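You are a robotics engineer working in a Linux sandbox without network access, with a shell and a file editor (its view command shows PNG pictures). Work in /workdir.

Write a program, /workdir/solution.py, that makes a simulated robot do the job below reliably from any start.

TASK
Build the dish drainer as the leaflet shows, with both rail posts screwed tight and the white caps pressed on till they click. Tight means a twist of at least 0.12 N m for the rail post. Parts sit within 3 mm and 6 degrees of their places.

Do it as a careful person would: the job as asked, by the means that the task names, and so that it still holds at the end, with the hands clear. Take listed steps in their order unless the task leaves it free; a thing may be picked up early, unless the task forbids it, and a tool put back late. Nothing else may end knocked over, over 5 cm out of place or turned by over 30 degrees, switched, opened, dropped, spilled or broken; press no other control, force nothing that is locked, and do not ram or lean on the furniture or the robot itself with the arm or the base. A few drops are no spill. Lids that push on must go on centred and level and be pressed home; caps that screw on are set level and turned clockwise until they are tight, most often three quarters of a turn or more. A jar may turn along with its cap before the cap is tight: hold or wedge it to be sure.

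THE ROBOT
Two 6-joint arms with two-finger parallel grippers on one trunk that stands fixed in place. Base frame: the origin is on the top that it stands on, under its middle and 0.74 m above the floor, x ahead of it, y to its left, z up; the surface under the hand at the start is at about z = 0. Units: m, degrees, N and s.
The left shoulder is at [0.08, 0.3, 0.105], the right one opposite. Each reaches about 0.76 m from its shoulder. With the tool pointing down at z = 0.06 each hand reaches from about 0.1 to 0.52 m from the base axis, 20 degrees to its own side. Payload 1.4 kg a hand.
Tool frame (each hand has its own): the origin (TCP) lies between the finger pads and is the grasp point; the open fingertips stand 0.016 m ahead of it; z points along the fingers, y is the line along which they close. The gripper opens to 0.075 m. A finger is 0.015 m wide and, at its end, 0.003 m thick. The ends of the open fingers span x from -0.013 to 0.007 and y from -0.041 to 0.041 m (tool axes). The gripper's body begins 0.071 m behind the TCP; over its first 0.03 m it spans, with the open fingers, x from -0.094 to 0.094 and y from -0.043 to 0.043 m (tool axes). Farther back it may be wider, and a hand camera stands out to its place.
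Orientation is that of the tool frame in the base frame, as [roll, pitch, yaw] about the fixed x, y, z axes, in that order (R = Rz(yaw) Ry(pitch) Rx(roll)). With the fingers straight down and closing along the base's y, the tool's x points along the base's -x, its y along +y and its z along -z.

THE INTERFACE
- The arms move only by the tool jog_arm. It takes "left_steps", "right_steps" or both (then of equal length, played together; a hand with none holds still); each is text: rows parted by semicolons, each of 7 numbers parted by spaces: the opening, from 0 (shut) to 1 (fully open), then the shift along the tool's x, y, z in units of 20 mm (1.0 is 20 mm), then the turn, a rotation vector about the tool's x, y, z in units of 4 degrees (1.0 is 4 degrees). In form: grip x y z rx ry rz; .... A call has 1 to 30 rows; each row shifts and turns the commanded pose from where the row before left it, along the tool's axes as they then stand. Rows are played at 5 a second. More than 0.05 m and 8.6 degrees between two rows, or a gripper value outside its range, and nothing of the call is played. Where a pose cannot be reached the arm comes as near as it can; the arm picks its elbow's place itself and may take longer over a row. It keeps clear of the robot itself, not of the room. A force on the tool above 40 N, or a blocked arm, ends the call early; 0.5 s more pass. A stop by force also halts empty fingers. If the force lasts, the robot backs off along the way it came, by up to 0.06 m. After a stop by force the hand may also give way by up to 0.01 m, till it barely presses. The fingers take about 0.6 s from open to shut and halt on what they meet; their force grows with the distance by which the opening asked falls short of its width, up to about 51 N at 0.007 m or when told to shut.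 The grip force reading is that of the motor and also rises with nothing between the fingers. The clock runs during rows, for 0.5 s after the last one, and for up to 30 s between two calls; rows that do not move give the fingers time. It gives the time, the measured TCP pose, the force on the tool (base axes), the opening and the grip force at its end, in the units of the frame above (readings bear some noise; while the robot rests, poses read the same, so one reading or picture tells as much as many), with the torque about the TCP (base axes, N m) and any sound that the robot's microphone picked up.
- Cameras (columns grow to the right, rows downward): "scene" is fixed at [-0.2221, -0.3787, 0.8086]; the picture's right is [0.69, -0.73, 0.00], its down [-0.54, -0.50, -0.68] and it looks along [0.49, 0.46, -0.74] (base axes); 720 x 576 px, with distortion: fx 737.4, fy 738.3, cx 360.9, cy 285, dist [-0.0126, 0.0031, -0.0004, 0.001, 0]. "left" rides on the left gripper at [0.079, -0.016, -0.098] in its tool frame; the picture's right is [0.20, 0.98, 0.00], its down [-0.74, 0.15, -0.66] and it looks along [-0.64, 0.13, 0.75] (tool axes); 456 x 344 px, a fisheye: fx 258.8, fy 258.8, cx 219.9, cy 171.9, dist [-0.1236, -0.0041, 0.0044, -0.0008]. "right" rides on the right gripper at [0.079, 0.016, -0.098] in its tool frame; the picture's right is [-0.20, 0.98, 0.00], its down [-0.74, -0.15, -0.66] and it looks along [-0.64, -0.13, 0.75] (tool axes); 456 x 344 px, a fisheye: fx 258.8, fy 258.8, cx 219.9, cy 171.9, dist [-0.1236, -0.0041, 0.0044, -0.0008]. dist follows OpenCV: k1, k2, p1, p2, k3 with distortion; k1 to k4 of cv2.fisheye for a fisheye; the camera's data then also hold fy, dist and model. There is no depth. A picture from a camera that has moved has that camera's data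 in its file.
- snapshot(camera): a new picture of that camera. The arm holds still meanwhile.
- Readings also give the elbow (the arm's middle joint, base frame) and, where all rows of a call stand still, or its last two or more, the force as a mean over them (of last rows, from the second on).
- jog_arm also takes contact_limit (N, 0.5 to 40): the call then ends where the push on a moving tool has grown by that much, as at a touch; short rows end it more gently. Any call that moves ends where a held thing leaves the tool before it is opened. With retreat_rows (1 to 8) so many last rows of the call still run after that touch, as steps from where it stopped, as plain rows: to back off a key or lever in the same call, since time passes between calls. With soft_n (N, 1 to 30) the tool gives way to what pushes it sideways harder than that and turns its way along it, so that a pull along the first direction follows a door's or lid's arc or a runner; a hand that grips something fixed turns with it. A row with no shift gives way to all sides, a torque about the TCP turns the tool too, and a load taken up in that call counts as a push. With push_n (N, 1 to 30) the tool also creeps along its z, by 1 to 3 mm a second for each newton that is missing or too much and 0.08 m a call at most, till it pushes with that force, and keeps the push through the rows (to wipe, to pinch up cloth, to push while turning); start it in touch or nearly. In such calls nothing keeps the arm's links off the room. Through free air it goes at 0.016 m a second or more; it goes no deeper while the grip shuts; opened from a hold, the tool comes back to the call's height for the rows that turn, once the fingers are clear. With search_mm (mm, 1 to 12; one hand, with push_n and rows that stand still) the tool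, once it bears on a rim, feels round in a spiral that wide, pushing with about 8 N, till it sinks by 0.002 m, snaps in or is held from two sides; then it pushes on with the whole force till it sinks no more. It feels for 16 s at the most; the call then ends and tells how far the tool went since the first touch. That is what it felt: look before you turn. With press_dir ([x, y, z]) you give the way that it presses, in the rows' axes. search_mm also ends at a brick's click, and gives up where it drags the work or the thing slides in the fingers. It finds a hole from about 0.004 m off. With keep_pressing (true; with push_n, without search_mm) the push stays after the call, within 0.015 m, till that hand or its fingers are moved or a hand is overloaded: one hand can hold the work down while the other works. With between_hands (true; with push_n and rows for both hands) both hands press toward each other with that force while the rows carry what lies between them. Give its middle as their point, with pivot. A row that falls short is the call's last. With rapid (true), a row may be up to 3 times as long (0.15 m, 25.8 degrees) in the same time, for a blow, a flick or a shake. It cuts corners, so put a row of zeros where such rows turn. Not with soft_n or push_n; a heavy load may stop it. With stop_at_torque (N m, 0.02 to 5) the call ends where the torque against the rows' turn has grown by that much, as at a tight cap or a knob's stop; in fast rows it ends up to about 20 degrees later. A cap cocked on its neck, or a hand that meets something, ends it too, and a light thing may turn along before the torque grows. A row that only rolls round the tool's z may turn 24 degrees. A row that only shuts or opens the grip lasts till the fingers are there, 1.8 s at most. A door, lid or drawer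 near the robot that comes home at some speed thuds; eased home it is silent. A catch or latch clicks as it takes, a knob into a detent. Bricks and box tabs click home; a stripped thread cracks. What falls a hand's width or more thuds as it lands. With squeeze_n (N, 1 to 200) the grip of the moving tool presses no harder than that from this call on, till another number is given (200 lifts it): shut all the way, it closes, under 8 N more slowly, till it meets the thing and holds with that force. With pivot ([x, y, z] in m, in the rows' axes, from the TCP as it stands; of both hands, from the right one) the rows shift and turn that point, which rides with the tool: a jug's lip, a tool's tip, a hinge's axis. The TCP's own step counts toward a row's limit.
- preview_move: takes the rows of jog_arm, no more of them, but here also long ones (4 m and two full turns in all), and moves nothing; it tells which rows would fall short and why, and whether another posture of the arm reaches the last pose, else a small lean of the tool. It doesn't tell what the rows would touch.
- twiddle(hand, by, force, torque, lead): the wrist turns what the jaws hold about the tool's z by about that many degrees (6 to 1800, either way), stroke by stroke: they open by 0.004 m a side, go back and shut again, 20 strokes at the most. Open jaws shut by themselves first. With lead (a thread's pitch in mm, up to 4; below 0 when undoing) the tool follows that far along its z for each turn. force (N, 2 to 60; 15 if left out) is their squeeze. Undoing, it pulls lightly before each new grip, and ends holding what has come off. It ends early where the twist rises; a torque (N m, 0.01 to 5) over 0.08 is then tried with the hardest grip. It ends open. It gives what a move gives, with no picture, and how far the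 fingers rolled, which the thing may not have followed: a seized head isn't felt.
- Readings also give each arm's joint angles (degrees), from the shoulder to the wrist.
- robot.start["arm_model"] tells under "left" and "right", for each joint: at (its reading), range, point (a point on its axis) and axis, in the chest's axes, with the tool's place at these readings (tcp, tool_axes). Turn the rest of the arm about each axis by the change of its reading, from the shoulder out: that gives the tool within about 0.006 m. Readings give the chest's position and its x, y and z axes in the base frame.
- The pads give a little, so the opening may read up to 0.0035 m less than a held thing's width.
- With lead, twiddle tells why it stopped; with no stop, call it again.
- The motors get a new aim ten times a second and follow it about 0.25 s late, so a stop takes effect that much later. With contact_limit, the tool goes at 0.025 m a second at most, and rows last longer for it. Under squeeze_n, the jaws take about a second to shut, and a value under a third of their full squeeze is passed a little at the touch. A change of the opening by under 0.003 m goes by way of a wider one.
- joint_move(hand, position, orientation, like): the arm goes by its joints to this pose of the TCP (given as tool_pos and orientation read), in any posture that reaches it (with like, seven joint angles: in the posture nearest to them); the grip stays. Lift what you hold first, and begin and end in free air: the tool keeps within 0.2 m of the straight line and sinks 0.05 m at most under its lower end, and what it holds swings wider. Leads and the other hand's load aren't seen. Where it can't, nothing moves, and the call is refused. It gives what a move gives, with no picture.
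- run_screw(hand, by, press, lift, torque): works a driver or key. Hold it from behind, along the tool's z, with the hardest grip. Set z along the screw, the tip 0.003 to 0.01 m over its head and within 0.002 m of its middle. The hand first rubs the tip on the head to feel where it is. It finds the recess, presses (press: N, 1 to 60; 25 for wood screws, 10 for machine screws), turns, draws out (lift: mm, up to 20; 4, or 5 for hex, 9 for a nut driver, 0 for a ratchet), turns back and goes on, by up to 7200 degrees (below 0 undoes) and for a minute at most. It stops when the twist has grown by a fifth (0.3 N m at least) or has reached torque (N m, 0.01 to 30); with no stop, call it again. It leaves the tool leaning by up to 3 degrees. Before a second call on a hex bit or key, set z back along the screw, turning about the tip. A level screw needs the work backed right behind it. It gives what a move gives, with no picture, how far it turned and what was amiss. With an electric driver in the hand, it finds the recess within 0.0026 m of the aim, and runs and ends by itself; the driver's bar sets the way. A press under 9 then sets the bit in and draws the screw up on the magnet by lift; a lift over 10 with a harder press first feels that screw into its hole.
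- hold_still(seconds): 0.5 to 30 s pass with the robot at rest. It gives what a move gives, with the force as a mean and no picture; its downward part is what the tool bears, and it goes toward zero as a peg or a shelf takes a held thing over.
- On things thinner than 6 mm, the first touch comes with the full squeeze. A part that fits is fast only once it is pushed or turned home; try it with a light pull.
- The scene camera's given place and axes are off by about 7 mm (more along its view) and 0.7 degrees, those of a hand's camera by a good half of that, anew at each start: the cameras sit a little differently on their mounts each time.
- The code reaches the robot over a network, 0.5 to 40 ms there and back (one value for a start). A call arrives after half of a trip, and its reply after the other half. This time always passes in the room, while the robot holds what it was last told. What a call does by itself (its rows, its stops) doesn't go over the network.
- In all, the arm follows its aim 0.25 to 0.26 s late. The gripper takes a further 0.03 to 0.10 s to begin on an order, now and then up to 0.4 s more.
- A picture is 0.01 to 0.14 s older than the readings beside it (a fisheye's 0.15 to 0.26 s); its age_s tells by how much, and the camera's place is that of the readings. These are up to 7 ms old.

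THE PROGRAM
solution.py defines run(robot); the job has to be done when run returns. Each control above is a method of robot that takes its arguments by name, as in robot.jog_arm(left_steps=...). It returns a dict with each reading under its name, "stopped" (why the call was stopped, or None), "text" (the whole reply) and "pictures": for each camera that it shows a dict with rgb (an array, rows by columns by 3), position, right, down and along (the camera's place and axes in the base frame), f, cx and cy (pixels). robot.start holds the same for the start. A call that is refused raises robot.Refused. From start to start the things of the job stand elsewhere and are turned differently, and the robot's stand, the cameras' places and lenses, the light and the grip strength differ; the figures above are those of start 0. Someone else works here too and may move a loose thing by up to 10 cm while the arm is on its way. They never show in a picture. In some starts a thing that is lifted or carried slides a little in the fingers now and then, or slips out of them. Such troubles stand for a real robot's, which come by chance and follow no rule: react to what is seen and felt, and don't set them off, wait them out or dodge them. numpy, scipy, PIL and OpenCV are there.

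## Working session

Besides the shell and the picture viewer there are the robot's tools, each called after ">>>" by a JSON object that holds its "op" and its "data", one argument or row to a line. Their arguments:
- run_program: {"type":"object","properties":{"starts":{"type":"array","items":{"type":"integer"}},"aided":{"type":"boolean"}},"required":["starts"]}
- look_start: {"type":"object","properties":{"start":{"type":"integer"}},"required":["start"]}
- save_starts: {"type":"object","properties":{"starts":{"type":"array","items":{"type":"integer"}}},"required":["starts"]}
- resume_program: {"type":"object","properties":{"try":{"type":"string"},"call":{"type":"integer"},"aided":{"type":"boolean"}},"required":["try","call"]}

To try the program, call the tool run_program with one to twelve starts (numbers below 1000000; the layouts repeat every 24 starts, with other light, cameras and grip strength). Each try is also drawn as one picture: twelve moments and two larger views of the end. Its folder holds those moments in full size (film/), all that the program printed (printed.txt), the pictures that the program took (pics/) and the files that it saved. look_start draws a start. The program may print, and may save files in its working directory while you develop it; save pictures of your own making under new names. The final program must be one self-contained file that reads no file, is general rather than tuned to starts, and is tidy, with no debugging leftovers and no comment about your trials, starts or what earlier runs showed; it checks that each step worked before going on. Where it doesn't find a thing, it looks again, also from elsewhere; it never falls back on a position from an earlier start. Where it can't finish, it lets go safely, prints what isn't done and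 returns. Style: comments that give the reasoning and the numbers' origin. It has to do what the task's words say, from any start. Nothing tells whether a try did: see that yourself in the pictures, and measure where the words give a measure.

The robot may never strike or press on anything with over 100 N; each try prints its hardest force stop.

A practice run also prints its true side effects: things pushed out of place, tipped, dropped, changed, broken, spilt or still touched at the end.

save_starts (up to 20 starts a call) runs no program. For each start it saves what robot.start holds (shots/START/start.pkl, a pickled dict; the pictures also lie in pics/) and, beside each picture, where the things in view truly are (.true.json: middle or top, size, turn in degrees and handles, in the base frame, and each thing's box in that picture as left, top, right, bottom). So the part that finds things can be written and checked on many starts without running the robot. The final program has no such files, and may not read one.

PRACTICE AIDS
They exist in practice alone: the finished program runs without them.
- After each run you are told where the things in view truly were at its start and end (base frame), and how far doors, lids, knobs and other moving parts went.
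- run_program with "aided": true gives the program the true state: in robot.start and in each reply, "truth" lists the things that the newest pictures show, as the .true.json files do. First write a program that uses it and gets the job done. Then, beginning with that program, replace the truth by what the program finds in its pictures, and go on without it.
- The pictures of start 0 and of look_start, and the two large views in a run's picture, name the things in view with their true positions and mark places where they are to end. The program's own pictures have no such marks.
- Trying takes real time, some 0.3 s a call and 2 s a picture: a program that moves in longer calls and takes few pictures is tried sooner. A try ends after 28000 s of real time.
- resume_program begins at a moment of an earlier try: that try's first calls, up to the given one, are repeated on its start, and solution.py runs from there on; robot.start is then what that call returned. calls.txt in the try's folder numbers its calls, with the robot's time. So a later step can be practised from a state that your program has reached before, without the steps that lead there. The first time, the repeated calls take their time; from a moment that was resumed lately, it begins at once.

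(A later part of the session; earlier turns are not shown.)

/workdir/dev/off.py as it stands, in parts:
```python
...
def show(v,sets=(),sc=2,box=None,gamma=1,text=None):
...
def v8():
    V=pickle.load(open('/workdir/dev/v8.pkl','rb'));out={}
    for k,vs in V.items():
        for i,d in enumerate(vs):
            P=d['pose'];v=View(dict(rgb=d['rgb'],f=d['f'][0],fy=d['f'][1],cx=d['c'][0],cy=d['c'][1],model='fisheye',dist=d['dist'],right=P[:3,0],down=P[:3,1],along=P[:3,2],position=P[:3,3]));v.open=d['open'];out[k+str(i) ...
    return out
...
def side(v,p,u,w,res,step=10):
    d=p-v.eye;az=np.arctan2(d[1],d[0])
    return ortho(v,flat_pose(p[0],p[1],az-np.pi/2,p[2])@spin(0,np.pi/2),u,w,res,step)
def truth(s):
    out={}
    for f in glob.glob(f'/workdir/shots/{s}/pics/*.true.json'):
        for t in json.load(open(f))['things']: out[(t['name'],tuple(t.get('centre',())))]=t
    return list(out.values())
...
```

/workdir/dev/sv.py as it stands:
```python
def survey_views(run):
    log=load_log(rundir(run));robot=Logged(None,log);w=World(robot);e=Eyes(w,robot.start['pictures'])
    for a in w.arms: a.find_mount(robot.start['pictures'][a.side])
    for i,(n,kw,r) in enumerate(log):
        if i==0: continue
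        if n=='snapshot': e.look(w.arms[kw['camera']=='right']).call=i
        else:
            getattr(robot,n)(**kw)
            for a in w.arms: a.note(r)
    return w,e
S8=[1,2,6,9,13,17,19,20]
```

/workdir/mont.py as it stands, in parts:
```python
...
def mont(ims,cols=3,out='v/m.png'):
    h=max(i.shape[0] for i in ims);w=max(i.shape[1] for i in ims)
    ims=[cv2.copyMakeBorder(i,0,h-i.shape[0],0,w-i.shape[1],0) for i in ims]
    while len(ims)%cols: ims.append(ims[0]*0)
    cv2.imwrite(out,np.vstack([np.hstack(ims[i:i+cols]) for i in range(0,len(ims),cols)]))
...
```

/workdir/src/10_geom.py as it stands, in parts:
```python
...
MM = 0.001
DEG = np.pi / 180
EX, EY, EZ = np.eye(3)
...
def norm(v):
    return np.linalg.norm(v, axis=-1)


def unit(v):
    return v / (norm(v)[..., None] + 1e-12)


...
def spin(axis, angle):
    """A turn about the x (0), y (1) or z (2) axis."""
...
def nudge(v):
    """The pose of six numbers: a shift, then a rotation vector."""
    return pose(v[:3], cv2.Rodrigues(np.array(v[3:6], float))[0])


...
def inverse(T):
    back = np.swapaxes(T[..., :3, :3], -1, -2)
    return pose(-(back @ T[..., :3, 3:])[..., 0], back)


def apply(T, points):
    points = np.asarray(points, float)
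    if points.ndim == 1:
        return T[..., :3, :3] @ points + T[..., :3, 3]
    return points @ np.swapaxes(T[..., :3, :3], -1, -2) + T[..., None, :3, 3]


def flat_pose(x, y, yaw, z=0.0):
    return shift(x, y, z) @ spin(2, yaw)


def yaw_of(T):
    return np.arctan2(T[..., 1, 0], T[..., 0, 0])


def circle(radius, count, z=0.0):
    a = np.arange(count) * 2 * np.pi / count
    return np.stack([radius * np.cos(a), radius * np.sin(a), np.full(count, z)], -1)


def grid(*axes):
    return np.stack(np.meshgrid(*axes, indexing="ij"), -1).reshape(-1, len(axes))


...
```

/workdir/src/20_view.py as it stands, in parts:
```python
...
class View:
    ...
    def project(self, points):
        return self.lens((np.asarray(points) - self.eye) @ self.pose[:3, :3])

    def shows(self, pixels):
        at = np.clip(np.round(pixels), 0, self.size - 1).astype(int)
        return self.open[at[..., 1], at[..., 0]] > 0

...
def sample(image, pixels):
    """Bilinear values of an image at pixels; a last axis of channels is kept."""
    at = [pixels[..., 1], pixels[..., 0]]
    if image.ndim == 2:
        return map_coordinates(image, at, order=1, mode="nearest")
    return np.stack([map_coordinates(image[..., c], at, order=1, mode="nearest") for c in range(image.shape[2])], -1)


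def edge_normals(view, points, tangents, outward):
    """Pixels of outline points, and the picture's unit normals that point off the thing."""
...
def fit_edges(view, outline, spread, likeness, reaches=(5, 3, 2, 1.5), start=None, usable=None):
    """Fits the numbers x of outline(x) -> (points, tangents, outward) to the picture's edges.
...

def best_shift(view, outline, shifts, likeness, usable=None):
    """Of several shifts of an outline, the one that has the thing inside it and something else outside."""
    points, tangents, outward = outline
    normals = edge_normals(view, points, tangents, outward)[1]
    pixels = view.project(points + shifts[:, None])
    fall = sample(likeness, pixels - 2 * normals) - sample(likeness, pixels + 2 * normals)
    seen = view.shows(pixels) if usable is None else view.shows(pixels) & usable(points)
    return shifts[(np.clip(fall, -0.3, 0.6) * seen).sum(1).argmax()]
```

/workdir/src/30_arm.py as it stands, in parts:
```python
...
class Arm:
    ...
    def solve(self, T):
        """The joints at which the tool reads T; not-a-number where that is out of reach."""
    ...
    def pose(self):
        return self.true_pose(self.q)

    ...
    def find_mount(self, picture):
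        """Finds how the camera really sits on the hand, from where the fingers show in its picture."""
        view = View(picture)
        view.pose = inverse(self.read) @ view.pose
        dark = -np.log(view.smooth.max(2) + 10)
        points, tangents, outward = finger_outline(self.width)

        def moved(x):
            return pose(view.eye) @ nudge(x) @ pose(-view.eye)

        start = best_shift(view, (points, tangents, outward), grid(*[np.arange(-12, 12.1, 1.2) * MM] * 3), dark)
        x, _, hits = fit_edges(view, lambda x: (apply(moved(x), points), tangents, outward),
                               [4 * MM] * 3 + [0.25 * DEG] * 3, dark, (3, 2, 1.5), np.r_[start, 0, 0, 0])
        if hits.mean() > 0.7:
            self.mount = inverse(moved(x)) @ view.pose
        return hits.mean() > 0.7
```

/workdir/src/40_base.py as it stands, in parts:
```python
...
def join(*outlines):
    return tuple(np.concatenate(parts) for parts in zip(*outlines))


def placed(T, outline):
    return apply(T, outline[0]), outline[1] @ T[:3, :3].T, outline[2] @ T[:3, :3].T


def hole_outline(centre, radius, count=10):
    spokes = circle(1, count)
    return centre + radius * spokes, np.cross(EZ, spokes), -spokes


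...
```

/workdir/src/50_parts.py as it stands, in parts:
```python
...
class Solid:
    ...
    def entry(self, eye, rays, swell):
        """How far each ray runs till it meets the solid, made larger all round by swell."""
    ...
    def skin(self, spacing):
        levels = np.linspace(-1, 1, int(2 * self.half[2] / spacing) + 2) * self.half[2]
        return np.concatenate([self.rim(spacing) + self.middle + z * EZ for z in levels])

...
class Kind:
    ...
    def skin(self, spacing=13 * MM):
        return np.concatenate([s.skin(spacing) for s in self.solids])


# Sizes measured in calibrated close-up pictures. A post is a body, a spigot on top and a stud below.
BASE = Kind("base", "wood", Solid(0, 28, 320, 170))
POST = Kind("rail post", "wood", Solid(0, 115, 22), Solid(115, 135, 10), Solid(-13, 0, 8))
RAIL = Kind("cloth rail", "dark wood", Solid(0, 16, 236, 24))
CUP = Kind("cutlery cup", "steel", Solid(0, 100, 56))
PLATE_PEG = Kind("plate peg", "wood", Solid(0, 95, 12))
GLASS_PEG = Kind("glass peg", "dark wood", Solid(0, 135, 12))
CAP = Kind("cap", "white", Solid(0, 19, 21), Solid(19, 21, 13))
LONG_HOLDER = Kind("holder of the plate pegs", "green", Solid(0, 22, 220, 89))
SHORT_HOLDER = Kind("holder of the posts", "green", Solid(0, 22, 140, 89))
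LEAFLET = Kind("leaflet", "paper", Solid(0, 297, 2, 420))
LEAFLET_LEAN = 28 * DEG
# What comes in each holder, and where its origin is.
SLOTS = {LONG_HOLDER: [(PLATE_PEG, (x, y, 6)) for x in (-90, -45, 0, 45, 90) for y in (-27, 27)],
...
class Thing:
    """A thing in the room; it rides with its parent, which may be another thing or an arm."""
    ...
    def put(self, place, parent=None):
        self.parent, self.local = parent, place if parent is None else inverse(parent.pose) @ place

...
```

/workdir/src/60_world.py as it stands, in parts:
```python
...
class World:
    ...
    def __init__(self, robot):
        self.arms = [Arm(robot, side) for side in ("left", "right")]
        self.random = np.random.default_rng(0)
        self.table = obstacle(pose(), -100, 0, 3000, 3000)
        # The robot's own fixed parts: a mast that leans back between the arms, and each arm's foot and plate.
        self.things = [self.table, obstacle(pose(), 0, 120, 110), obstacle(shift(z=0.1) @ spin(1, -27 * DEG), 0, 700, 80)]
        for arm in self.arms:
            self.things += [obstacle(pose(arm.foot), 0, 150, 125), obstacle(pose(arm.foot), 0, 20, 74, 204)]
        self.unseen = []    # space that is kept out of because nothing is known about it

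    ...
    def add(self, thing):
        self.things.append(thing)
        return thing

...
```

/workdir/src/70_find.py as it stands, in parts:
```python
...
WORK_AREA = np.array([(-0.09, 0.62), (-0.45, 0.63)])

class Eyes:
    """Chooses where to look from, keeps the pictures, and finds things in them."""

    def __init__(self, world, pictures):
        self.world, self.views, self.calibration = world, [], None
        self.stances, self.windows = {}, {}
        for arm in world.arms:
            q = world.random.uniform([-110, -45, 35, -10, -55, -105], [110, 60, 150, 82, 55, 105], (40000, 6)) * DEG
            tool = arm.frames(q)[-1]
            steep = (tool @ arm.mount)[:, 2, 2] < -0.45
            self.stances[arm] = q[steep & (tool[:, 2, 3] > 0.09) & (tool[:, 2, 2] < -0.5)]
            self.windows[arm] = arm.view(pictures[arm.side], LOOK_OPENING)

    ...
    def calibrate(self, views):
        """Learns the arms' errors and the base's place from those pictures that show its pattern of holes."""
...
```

View /workdir/v/m.png

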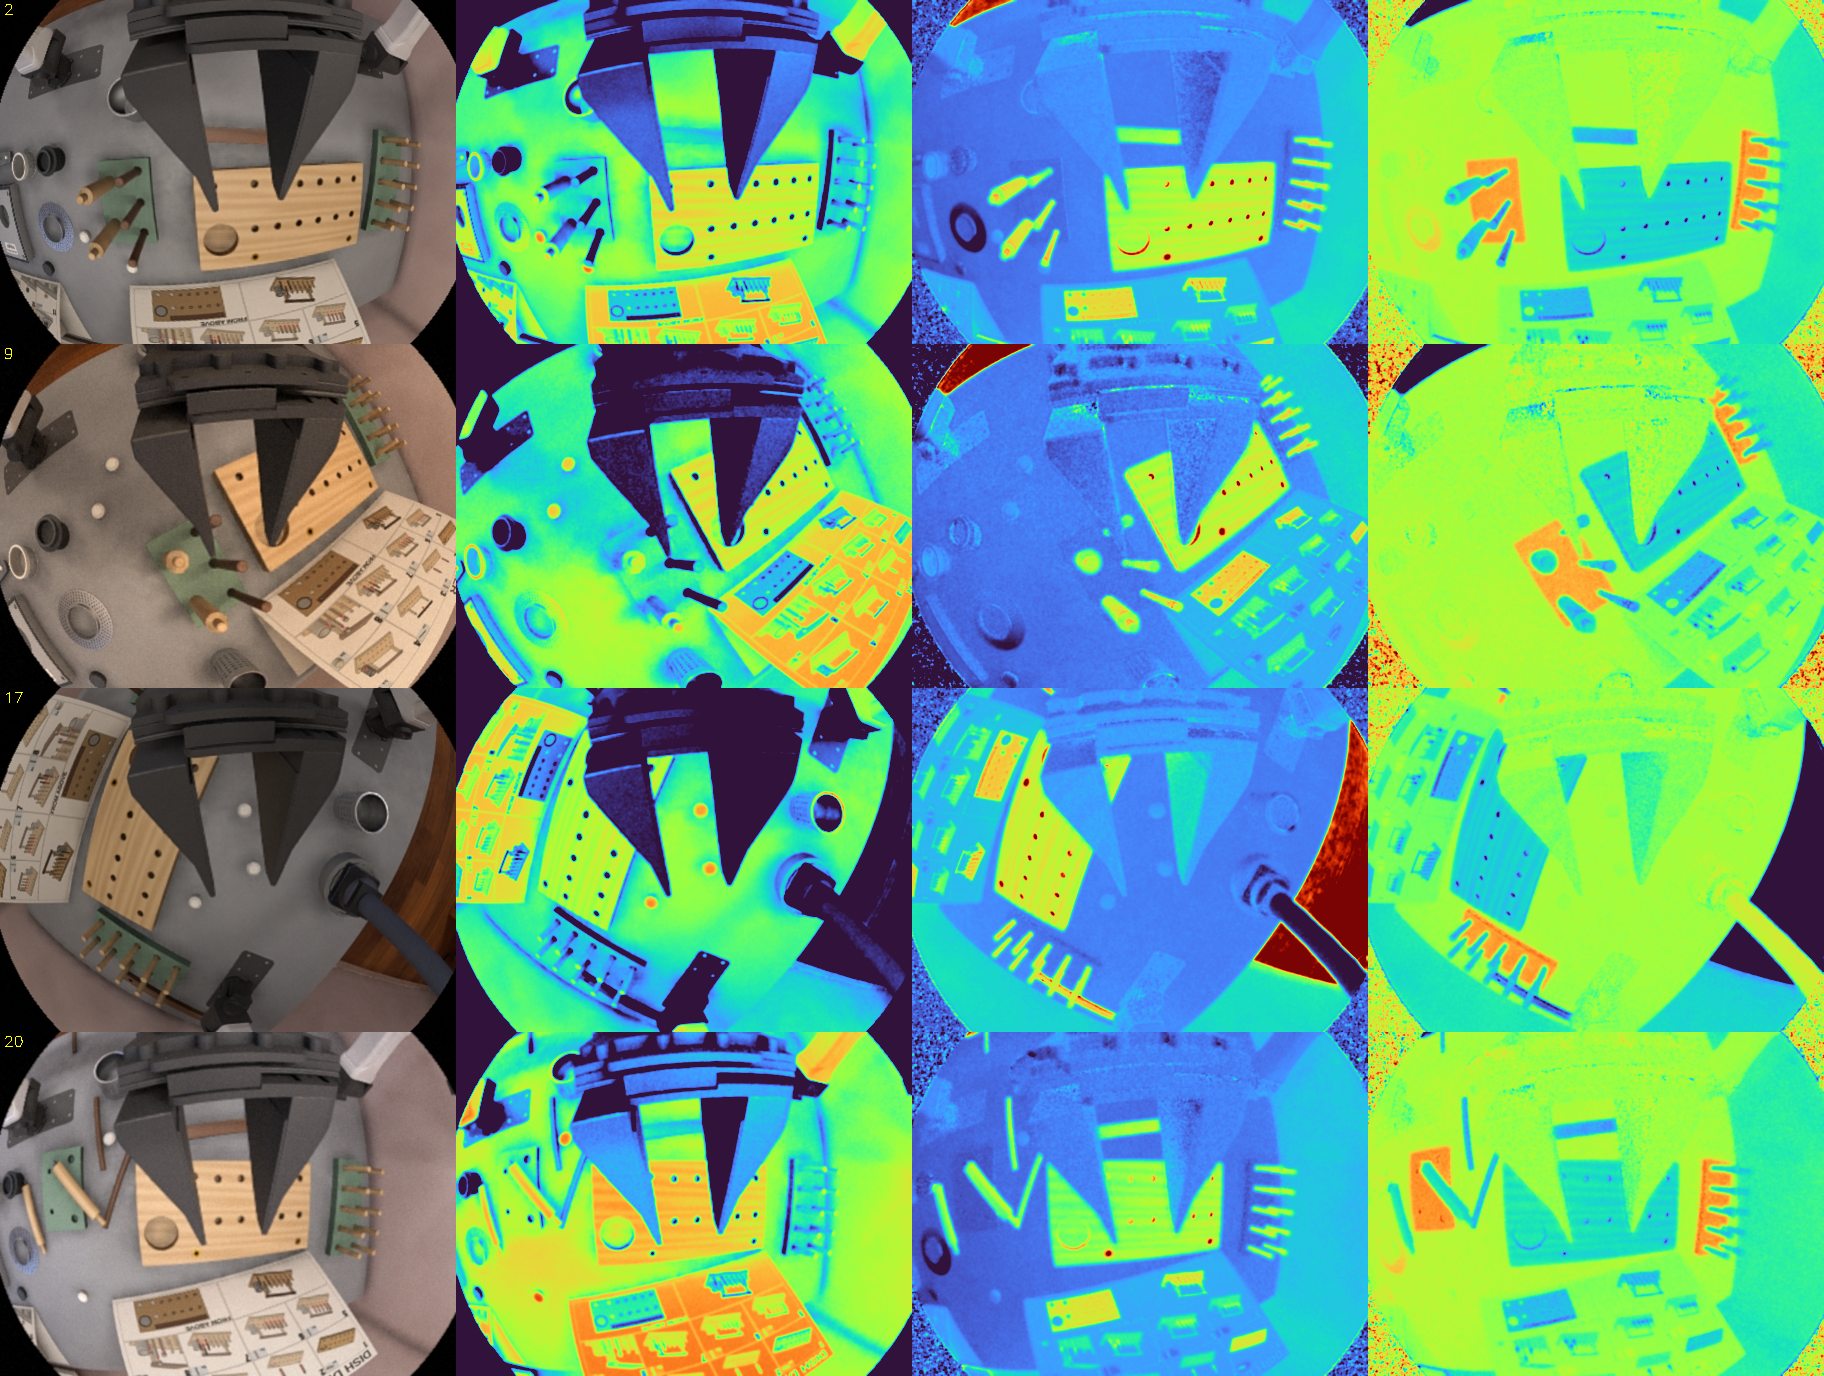

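```bash
cd /workdir && python3 - <<'E'
p='/workdir/src/20_view.py';s=open(p).read()
s=s[:s.index('def best_shift')]+'''def contrast(view, outline, shifts, likeness, usable=None):
    """For each shift of an outline, how clearly the thing is inside it and something else outside."""
    points, tangents, outward = outline
    normals = edge_normals(view, points, tangents, outward)[1]
    pixels = view.project(points + shifts[:, None])
    if likeness is None:
        fall = norm(sample(view.smooth, pixels - 1.5 * normals) - sample(view.smooth, pixels + 1.5 * normals)) / 80
    else:
        fall = sample(likeness, pixels - 2 * normals) - sample(likeness, pixels + 2 * normals)
    seen = view.shows(pixels) if usable is None else view.shows(pixels) & usable(points)
    return (np.clip(fall, -0.3, 0.6) * seen).sum(1)
'''
open(p,'w').write(s)
p='/workdir/src/30_arm.py';s=open(p).read()
s=s.replace('''        start = best_shift(view, (points, tangents, outward), grid(*[np.arange(-12, 12.1, 1.2) * MM] * 3), dark)
''','''        shifts = grid(*[np.arange(-12, 12.1, 1.2) * MM] * 3)
        start = shifts[contrast(view, (points, tangents, outward), shifts, dark).argmax()]
''')
open(p,'w').write(s)
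p='/workdir/src/50_parts.py';s=open(p).read()
s=s.replace('''        return np.concatenate([s.skin(spacing) for s in self.solids])
''','''        return np.concatenate([s.skin(spacing) for s in self.solids])

    def outline(self, T, eye):
        eye = apply(inverse(T), eye)
        points, tangents, outward = join(*[s.outline(eye) for s in self.solids])
        # An edge counts only where the thing's other solids are neither in front of it nor behind it.
        bare = np.all([np.isinf(s.entry(eye, unit(points - eye), -0.5 * MM)) for s in self.solids], 0)
        outline = points[bare], tangents[bare], outward[bare]
        if self is CUP:     # grey like the table, so its clearest edge is the inner one of the bright rim
            below = outline[0][:, 2] < self.high - MM
            outline = join([part[below] for part in outline], hole_outline(self.high * EZ, CUP_MOUTH, 40))
        return placed(T, outline)
''').replace("LEAFLET_LEAN = 28 * DEG\n","LEAFLET_LEAN, CUP_MOUTH = 28 * DEG, 25.5 * MM\n")
open(p,'w').write(s)
p='/workdir/src/70_find.py';s=open(p).read()
s=s.replace("self.stances, self.windows = {}, {}","self.stances, self.windows, self.grey = {}, {}, {}")
s=s.replace('''

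class Eyes:''','''
CELL = 2.5 * MM
# How far a thing may be from where it is expected: shifts, then turns, in base axes.
UPRIGHT = np.array([10 * MM, 10 * MM, 0.3 * MM, 0.2 * DEG, 0.2 * DEG, 5 * DEG])
FALLEN = np.array([10 * MM, 10 * MM, 6 * MM, 8 * DEG, 8 * DEG, 8 * DEG])


def ramp(values, low, high):
    return np.clip((values - low) / (high - low), 0, 1)


class Eyes:''')
s+='''
    def balance(self):
        """Takes each camera's colour of the grey table, which fills most of the space near the robot."""
        points = grid(np.arange(0, 0.25, 0.01), np.arange(-0.2, 0.2, 0.01), [0.0])
        for arm in self.world.arms:
            spots = [(view, view.project(points)) for view in self.views if view.arm is arm]
            self.grey[arm] = np.median(np.concatenate([sample(v.smooth, at)[v.shows(at)] for v, at in spots]), 0)

    def likeness(self, view, colour):
        """How much each pixel has a colour, from 0 to 1.

        Logarithms of ratios to the table's grey do not change with the light: red over blue is about 0.5 on
        both woods, 0.13 on paper and 0.05 on the caps; green over red is 0.2 on the holders.
        """
        red, green, blue = cv2.split(np.log((view.smooth + 4) / (self.grey[view.arm] + 4)).astype(np.float32))
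        if colour in ("wood", "dark wood"):
            return ramp(red - blue, 0.12, 0.45)
        if colour == "green":
            return ramp(green - red, 0.03, 0.16) * ramp(green - blue, 0.02, 0.08)
        if colour == "paper":
            return ramp(green, -0.3, 0.5)
        size = 5 if colour == "steel" else int(0.04 * view.focal[0] / max(view.eye[2] - 0.03, 0.1)) | 1
        brighter = cv2.morphologyEx(green, cv2.MORPH_TOPHAT, np.ones((size, size)))
        return ramp(brighter, 0.05, 0.5) * ramp(red - blue, 0.35, 0.2)

    def in_sight(self, view, points, ignore=(), swell=1.5 * MM):
        things = [thing for thing in self.world.things if thing is not self.world.table and thing not in ignore]
        depths = self.world.depths(view.eye, unit(points - view.eye), things + view.limbs, swell)
        return view.shows(view.project(points)) & (depths > norm(points - view.eye))

    def top_view(self, views, colour, z):
        """A map of the work area at height z: how much the pictures agree on the colour there."""
        xs, ys = [np.arange(low, high, 4 * CELL) + 1.5 * CELL for low, high in WORK_AREA]
        points, total, weights = grid(xs, ys, [z]), 0, 0.05

        def fine(values):
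            return cv2.resize(values.reshape(len(xs), len(ys), -1).astype(np.float32), None, fx=4, fy=4)

        for view in views:
            rays = points - view.eye
            weight = fine(self.in_sight(view, points, swell=4 * MM) * np.clip(-rays[:, 2] / 16 / norm(rays) ** 3, 0, 1))
            total = total + weight * cv2.remap(self.likeness(view, colour), fine(view.project(points)), None, cv2.INTER_LINEAR)
            weights = weights + weight
        return total / weights

    def guesses(self, kind, rest, views, count):
        """The likeliest poses of a thing that rests so: its cross-section is slid and turned over the top view."""
        z = apply(rest, kind.middle)[2] + 0.95 * kind.half[2] * abs(rest[2, 2])
        picture = self.top_view(views, kind.colour, z)
        steps = np.arange(-int(norm(kind.half) / CELL) - 5, int(norm(kind.half) / CELL) + 6) * CELL
        yaws = np.arange(0, 1 if kind.round and abs(rest[2, 2]) > 0.9 else 180, 4) * DEG
        scores = []
        for yaw in yaws:
            section = apply(inverse(spin(2, yaw) @ rest), grid(steps, steps, [apply(rest, kind.middle)[2]]))
            distance = kind.solids[0].distance(section).reshape(len(steps), -1)
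            if kind is CUP:
                distance = np.abs(distance + MM) - 3 * MM
            inside, band = distance < 0, (distance > 2 * MM) & (distance < 10 * MM)
            scores.append(cv2.filter2D(picture, -1, inside / inside.sum() - band / band.sum(), borderType=cv2.BORDER_CONSTANT))
        best, turns, found = np.max(scores, 0), np.argmax(scores, 0), []
        for _ in range(count):
            i, j = np.unravel_index(best.argmax(), best.shape)
            found.append((best[i, j], flat_pose(*(WORK_AREA[:, 0] + np.array([i, j]) * CELL), yaws[turns[i, j]]) @ rest))
            cv2.circle(best, (int(j), int(i)), 8, -1.0, -1)
        return found

    def fit(self, thing, views, search, spread=UPRIGHT, plain=False):
        """The thing's pose by its outline in these pictures, searched so far round its expected place.

        Also gives the share of the outline in sight that edges confirm. With plain, edges of any colour count.
        """
        T, kind, jobs = thing.pose, thing.kind, []
        for view in views:
            outline = kind.outline(T, view.eye)
            usable = self.in_sight(view, outline[0], [thing])
            if usable.mean() > 0.25:
                jobs.append((view, [part[usable] for part in outline],
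                             None if plain or kind is CUP else self.likeness(view, kind.colour)))
        if not jobs:
            return T, 0.0
        steps = np.linspace(-search, search, 2 * min(int(search / (1.2 * MM)), 15) + 1)
        shifts = grid(steps, steps, [0.0])
        scores = sum(contrast(view, outline, shifts, likeness) for view, outline, likeness in jobs)
        start = pose(shifts[(scores * (1 - 0.15 * norm(shifts) / search)).argmax()])
        pivot = pose(T[:3, 3] if abs(T[2, 2]) > 0.8 else thing.middle)

        def moved(x):
            return start @ pivot @ nudge(x) @ inverse(pivot)

        # Each picture's own pose is good to a millimetre or two, which limits its say.
        doubt = np.diag([1.5 * MM] * 3 + [0.5 * DEG] * 3) ** 2
        weights, total, confirmed = 0, 0, []
        for view, outline, likeness in jobs:
            x, information, hits = fit_edges(view, lambda y: placed(moved(y), outline), spread, likeness)
            weight = np.linalg.inv(np.linalg.inv(information + np.diag(spread ** -2)) + doubt) * (hits.sum() + 0.01) ** 2
            weights, total = weights + weight, total + weight @ x
            confirmed.append(hits)
        return moved(np.linalg.solve(weights, total)) @ T, np.concatenate(confirmed).sum() / sum(len(job[1][0]) for job in jobs)
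'''
open(p,'w').write(s)
E
sed -i 's/obstacle(pose(arm.foot), 0, 20, 74, 204)/obstacle(pose(arm.foot), 0, 6, 74, 204)/' src/60_world.py
cat > /tmp/a.py <<'E'
exec(open('/workdir/dev/off.py').read());exec(open('/workdir/dev/sv.py').read())
ims=[]
for s in S8:
    w,e=survey_views(f'016_start{s}');e.calibrate(e.views);e.balance();t=time.time()
    w.add(Thing(BASE,e.calibration.board));print('start',s,[(t['name'],t['centre'][:2]) for t in truth(s) if t['name'] in('cutlery cup','cloth rail')])
    for kind,n,k in((LONG_HOLDER,1,1),(SHORT_HOLDER,1,1),(RAIL,1,1),(CUP,1,3),(CAP,3,5)):
        if kind in(CUP,CAP): ims.append(cv2.cvtColor((e.top_view(e.views,kind.colour,kind.high)[::-1,::-1]*400).clip(0,255).astype(np.uint8),8))
        o=[]
        for i,(sc,T) in enumerate(e.guesses(kind,pose(),e.views,k)):
            th=Thing(kind,T);T2,sup=e.fit(th,e.views,.006);o.append('%.2f/%.2f (%d,%d,%d)'%(sc,sup,T2[0,3]*1000,T2[1,3]*1000,yaw_of(T2)/DEG))
            if i<n: th.put(T2);w.add(th)
        print('  ',kind.name[:15],*o,'%.1f'%(time.time()-t))
mont(ims,4)
E
python3 /tmp/a.py 2>&1 | grep -v "live"
```

```text
start 1 [('cloth rail', [0.202, 0.26]), ('cutlery cup', [0.206, -0.058])]
   holder of the p 0.45/0.42 (340,434,-2) 0.4
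   holder of the p 0.51/0.73 (374,-56,1) 0.9
   cloth rail 0.72/0.99 (202,255,102) 1.4
   cutlery cup 0.17/0.83 (205,-65,0) 0.10/0.42 (232,-271,0) 0.06/0.54 (537,107,0) 1.9
   cap 0.69/0.60 (120,71,0) 0.65/0.56 (33,109,0) 0.65/0.46 (532,-104,0) 0.55/0.35 (-87,-12,0) 0.51/0.29 (420,371,0) 2.5
start 2 [('cloth rail', [0.225, 0.046]), ('cutlery cup', [0.16, -0.125])]
   holder of the p 0.46/0.42 (322,356,169) 0.4
   holder of the p 0.55/0.70 (304,-157,-1) 0.9
   cloth rail 0.75/0.98 (215,46,83) 1.4
   cutlery cup 0.15/0.91 (149,-124,0) 0.10/0.39 (217,-344,0) 0.09/0.49 (447,-392,0) 1.9
   cap 0.77/0.56 (93,114,0) 0.61/0.53 (426,-173,0) 0.56/0.53 (367,-265,0) 0.52/0.14 (-75,0,0) 0.50/0.19 (381,291,0) 2.5
start 6 [('cloth rail', [0.083, 0.189]), ('cutlery cup', [0.185, -0.22])]
   holder of the p 0.41/0.37 (359,368,-1) 0.4
   holder of the p 0.54/0.56 (333,-138,0) 0.9
   cloth rail 0.70/0.96 (73,191,170) 1.4
   cutlery cup 0.20/0.51 (173,-359,0) 0.14/0.77 (178,-220,0) 0.09/0.44 (381,-437,0) 1.8
   cap 0.59/0.54 (129,-117,0) 0.53/0.49 (62,45,0) 0.46/0.35 (436,193,0) 0.45/0.35 (443,221,0) 0.44/0.46 (448,-151,0) 2.4
start 9 [('cloth rail', [0.164, 0.099]), ('cutlery cup', [0.54, -0.183])]
   holder of the p 0.45/0.44 (311,370,170) 0.4
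   holder of the p 0.53/0.70 (378,-139,177) 0.9
   cloth rail 0.73/0.98 (156,98,94) 1.3
   cutlery cup 0.09/0.50 (227,-357,0) 0.06/0.46 (475,49,0) 0.06/0.51 (526,49,0) 1.8
   cap 0.71/0.55 (178,-169,0) 0.67/0.57 (95,-8,0) 0.65/0.44 (228,-220,0) 0.49/0.26 (-86,-13,0) 0.47/0.41 (488,215,0) 2.4
start 13 [('cloth rail', [0.076, 0.153]), ('cutlery cup', [0.146, -0.014])]
   holder of the p 0.41/0.32 (284,304,-1) 0.4
   holder of the p 0.56/0.66 (312,-198,173) 0.9
   cloth rail 0.73/0.98 (61,156,158) 1.3
   cutlery cup 0.16/0.48 (184,-391,0) 0.12/0.76 (132,-12,0) 0.09/0.40 (380,-430,0) 1.8
   cap 0.58/0.55 (193,-133,0) 0.54/0.55 (-2,-193,0) 0.51/0.50 (18,-76,0) 0.45/0.38 (393,-459,0) 0.42/0.40 (422,-23,0) 2.4
start 17 [('cloth rail', [0.176, 0.433]), ('cutlery cup', [0.058, -0.109])]
   holder of the p 0.45/0.63 (272,324,-2) 0.4
   holder of the p 0.52/0.68 (418,-178,9) 0.9
   cloth rail 0.43/0.81 (177,429,174) 1.4
   cutlery cup 0.19/0.84 (50,-108,0) 0.12/0.48 (223,-347,0) 0.09/0.41 (234,-361,0) 1.9
   cap 0.75/0.62 (144,52,0) 0.73/0.64 (199,-21,0) 0.67/0.54 (204,149,0) 0.52/0.67 (209,381,0) 0.48/0.75 (256,378,0) 2.5
start 19 [('cloth rail', [0.207, 0.085]), ('cutlery cup', [0.193, -0.142])]
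   holder of the p 0.43/0.36 (335,341,8) 0.4
   holder of the p 0.50/0.71 (449,-189,142) 0.9
   cloth rail 0.77/0.95 (203,79,92) 1.4
   cutlery cup 0.18/0.85 (189,-147,0) 0.11/0.51 (230,-357,0) 0.08/0.55 (520,138,0) 1.9
   cap 0.80/0.62 (102,79,0) 0.72/0.51 (137,202,0) 0.71/0.54 (237,-235,0) 0.51/0.18 (-58,42,0) 0.48/0.37 (-91,-4,0) 2.5
start 20 [('cloth rail', [0.158, 0.083]), ('cutlery cup', [0.049, -0.112])]
   holder of the p 0.46/0.47 (356,339,168) 0.5
   holder of the p 0.65/0.87 (213,-233,173) 1.0
   cloth rail 0.71/0.99 (160,83,91) 1.5
   cutlery cup 0.21/0.81 (49,-111,0) 0.10/0.32 (129,-362,0) 0.09/0.48 (183,-344,0) 1.9
   cap 0.73/0.50 (418,-256,0) 0.69/0.61 (148,-125,0) 0.60/0.51 (109,207,0) 0.44/0.39 (440,127,0) 0.40/0.40 (443,143,0) 2.6
```

View /workdir/v/m.png

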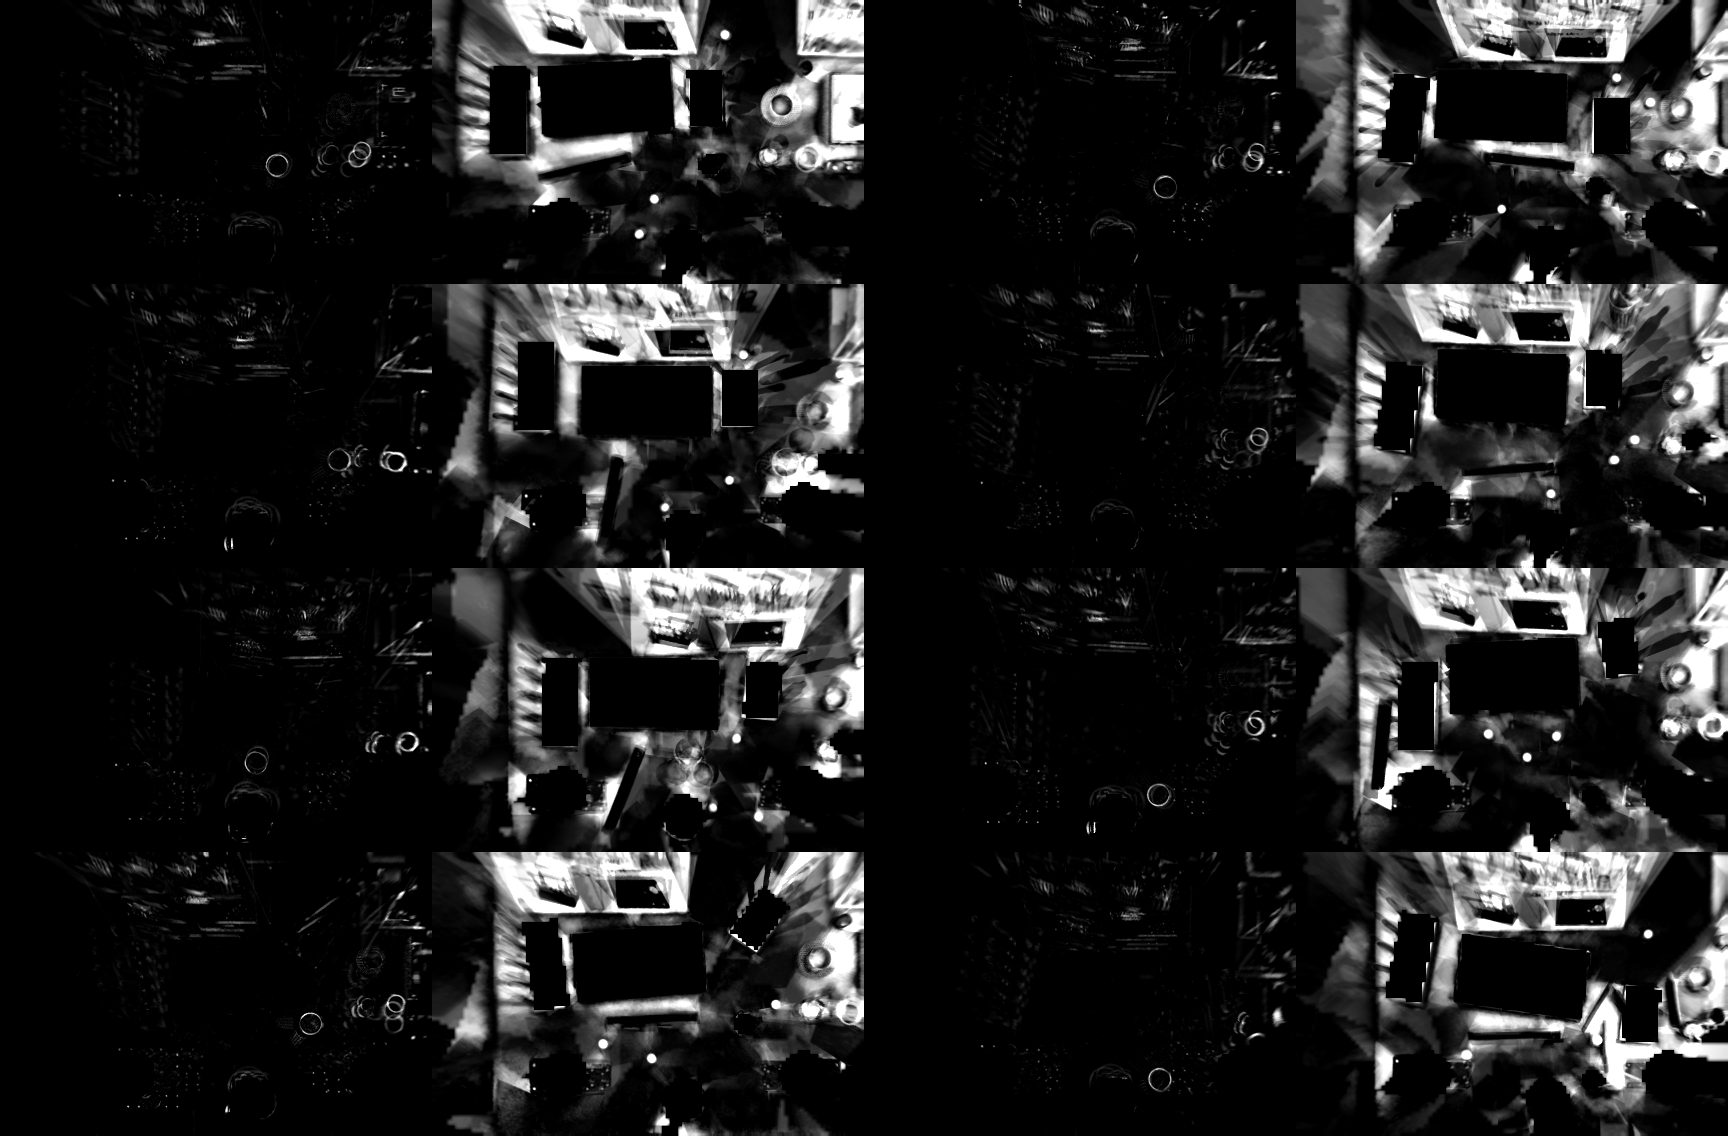

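```bash
cd /workdir && cat > /tmp/a.py <<'E'
exec(open('/workdir/dev/off.py').read());exec(open('/workdir/dev/sv.py').read())
ims=[]
for s,kind,p in ((6,CAP,(448,-151)),(6,CAP,(62,45)),(9,CAP,(228,-220)),(20,CAP,(418,-256)),(2,CUP,(149,-124))):
    w,e=survey_views(f'016_start{s}');e.calibrate(e.views);T=flat_pose(p[0]*MM,p[1]*MM,0);c=apply(T,kind.middle)
    vs=sorted([v for v in e.views if v.shows(v.project(c))],key=lambda v:norm(v.eye-c));vs=(vs*4)[:4]
    for v in vs:
        x,y=np.round(v.project(c));r=20 if kind is CAP else 50
        ims+=[show(v,S,sc=100//r,box=(x-r,y-r,x+r,y+r)) for S in ((),[v.project(kind.outline(T,v.eye)[0])])]
mont(ims,8)
E
python3 /tmp/a.py 2>&1 | grep -v "live"
```

```text
(no output)
```

View /workdir/v/m.png

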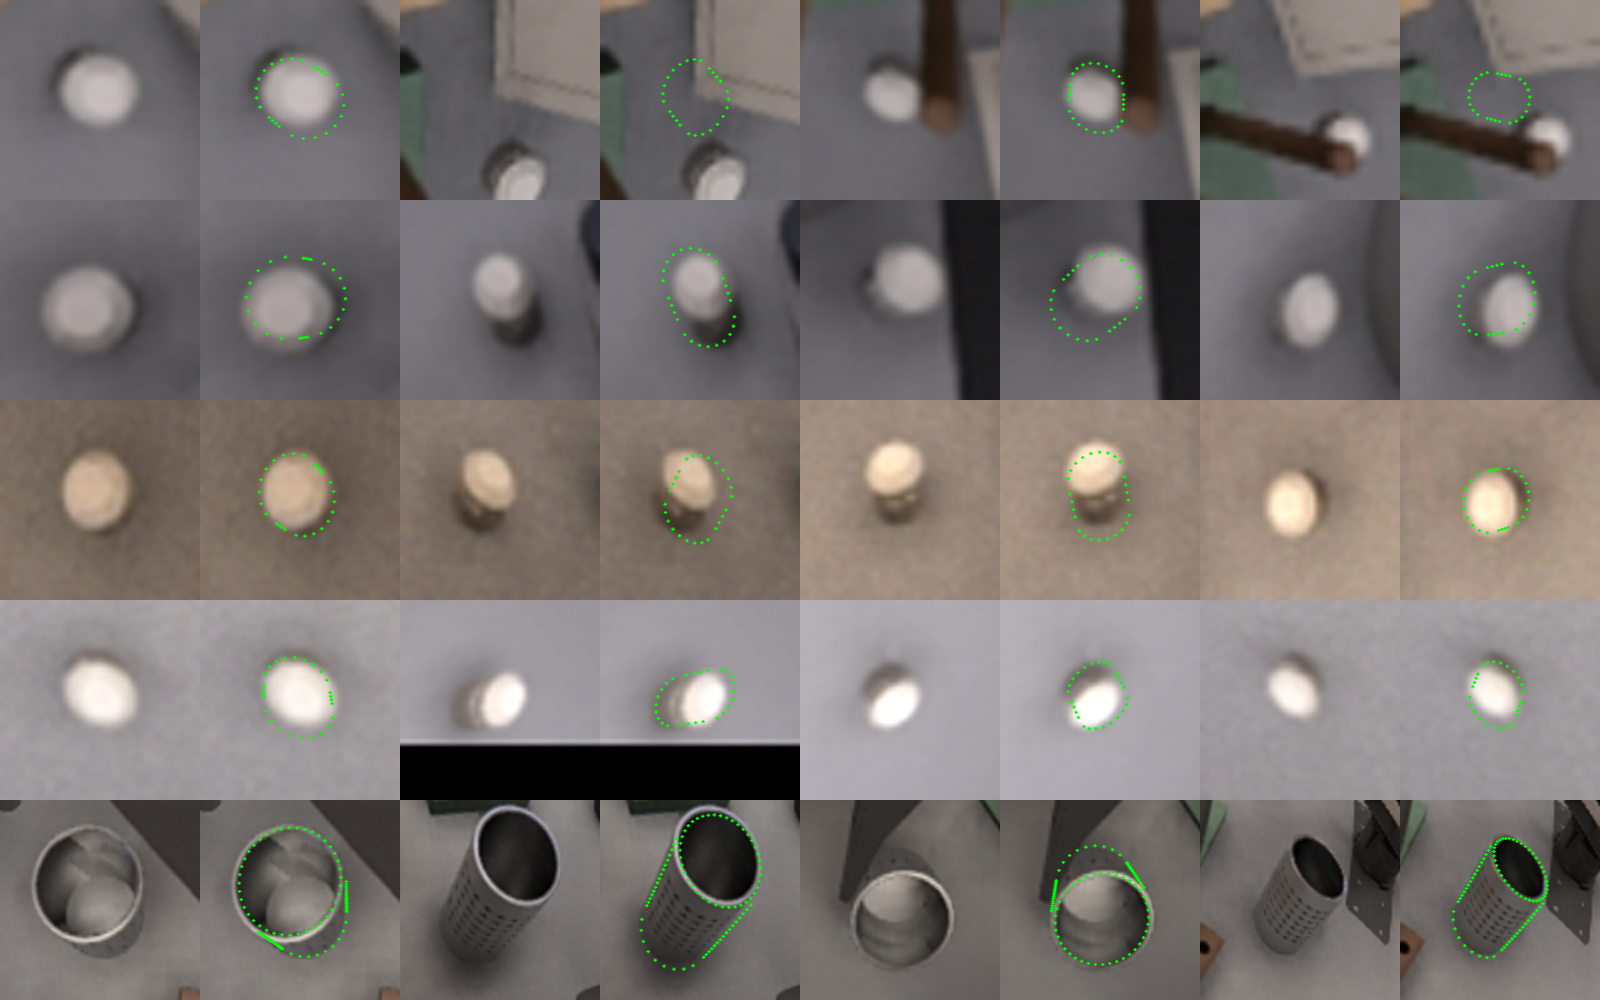

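```bash
cd /workdir && cat > /tmp/a.py <<'E'
exec(open('/workdir/dev/off.py').read());exec(open('/workdir/dev/sv.py').read())
ims=[]
for s,ps in ((19,[(102,79),(137,202),(237,-235)]),(17,[(144,52),(199,-21),(204,149)]),(9,[(178,-169),(95,-8)]),(1,[(120,71),(33,109)])):
    w,e=survey_views(f'016_start{s}');e.calibrate(e.views)
    for p in ps:
        c=np.r_[p,0]*MM
        for v in e.views:
            d=v.eye-c
            if v.shows(v.project(c)): ims.append((norm(d[:2])**2/norm(d)**3,side(v,c,(-25,25),(-15,40),.25,10)))
ims.sort(key=lambda i:-i[0]);mont([i[1] for i in ims[:8]],8,'v/m.png')
print(list(v8()))
E
python3 /tmp/a.py 2>&1 | grep -v "live"
```

```text
['board0', 'board1', 'board2', 'board3', 'board4', 'board5', 'board6', 'board7', 'board8', 'board9', 'board10', 'rh0', 'rh1', 'rh2', 'rh3', 'cup0', 'cup1', 'cap0', 'cap1', 'cap2', 'lh0', 'lh1', 'lh2', 'rail0', 'rail1']
```

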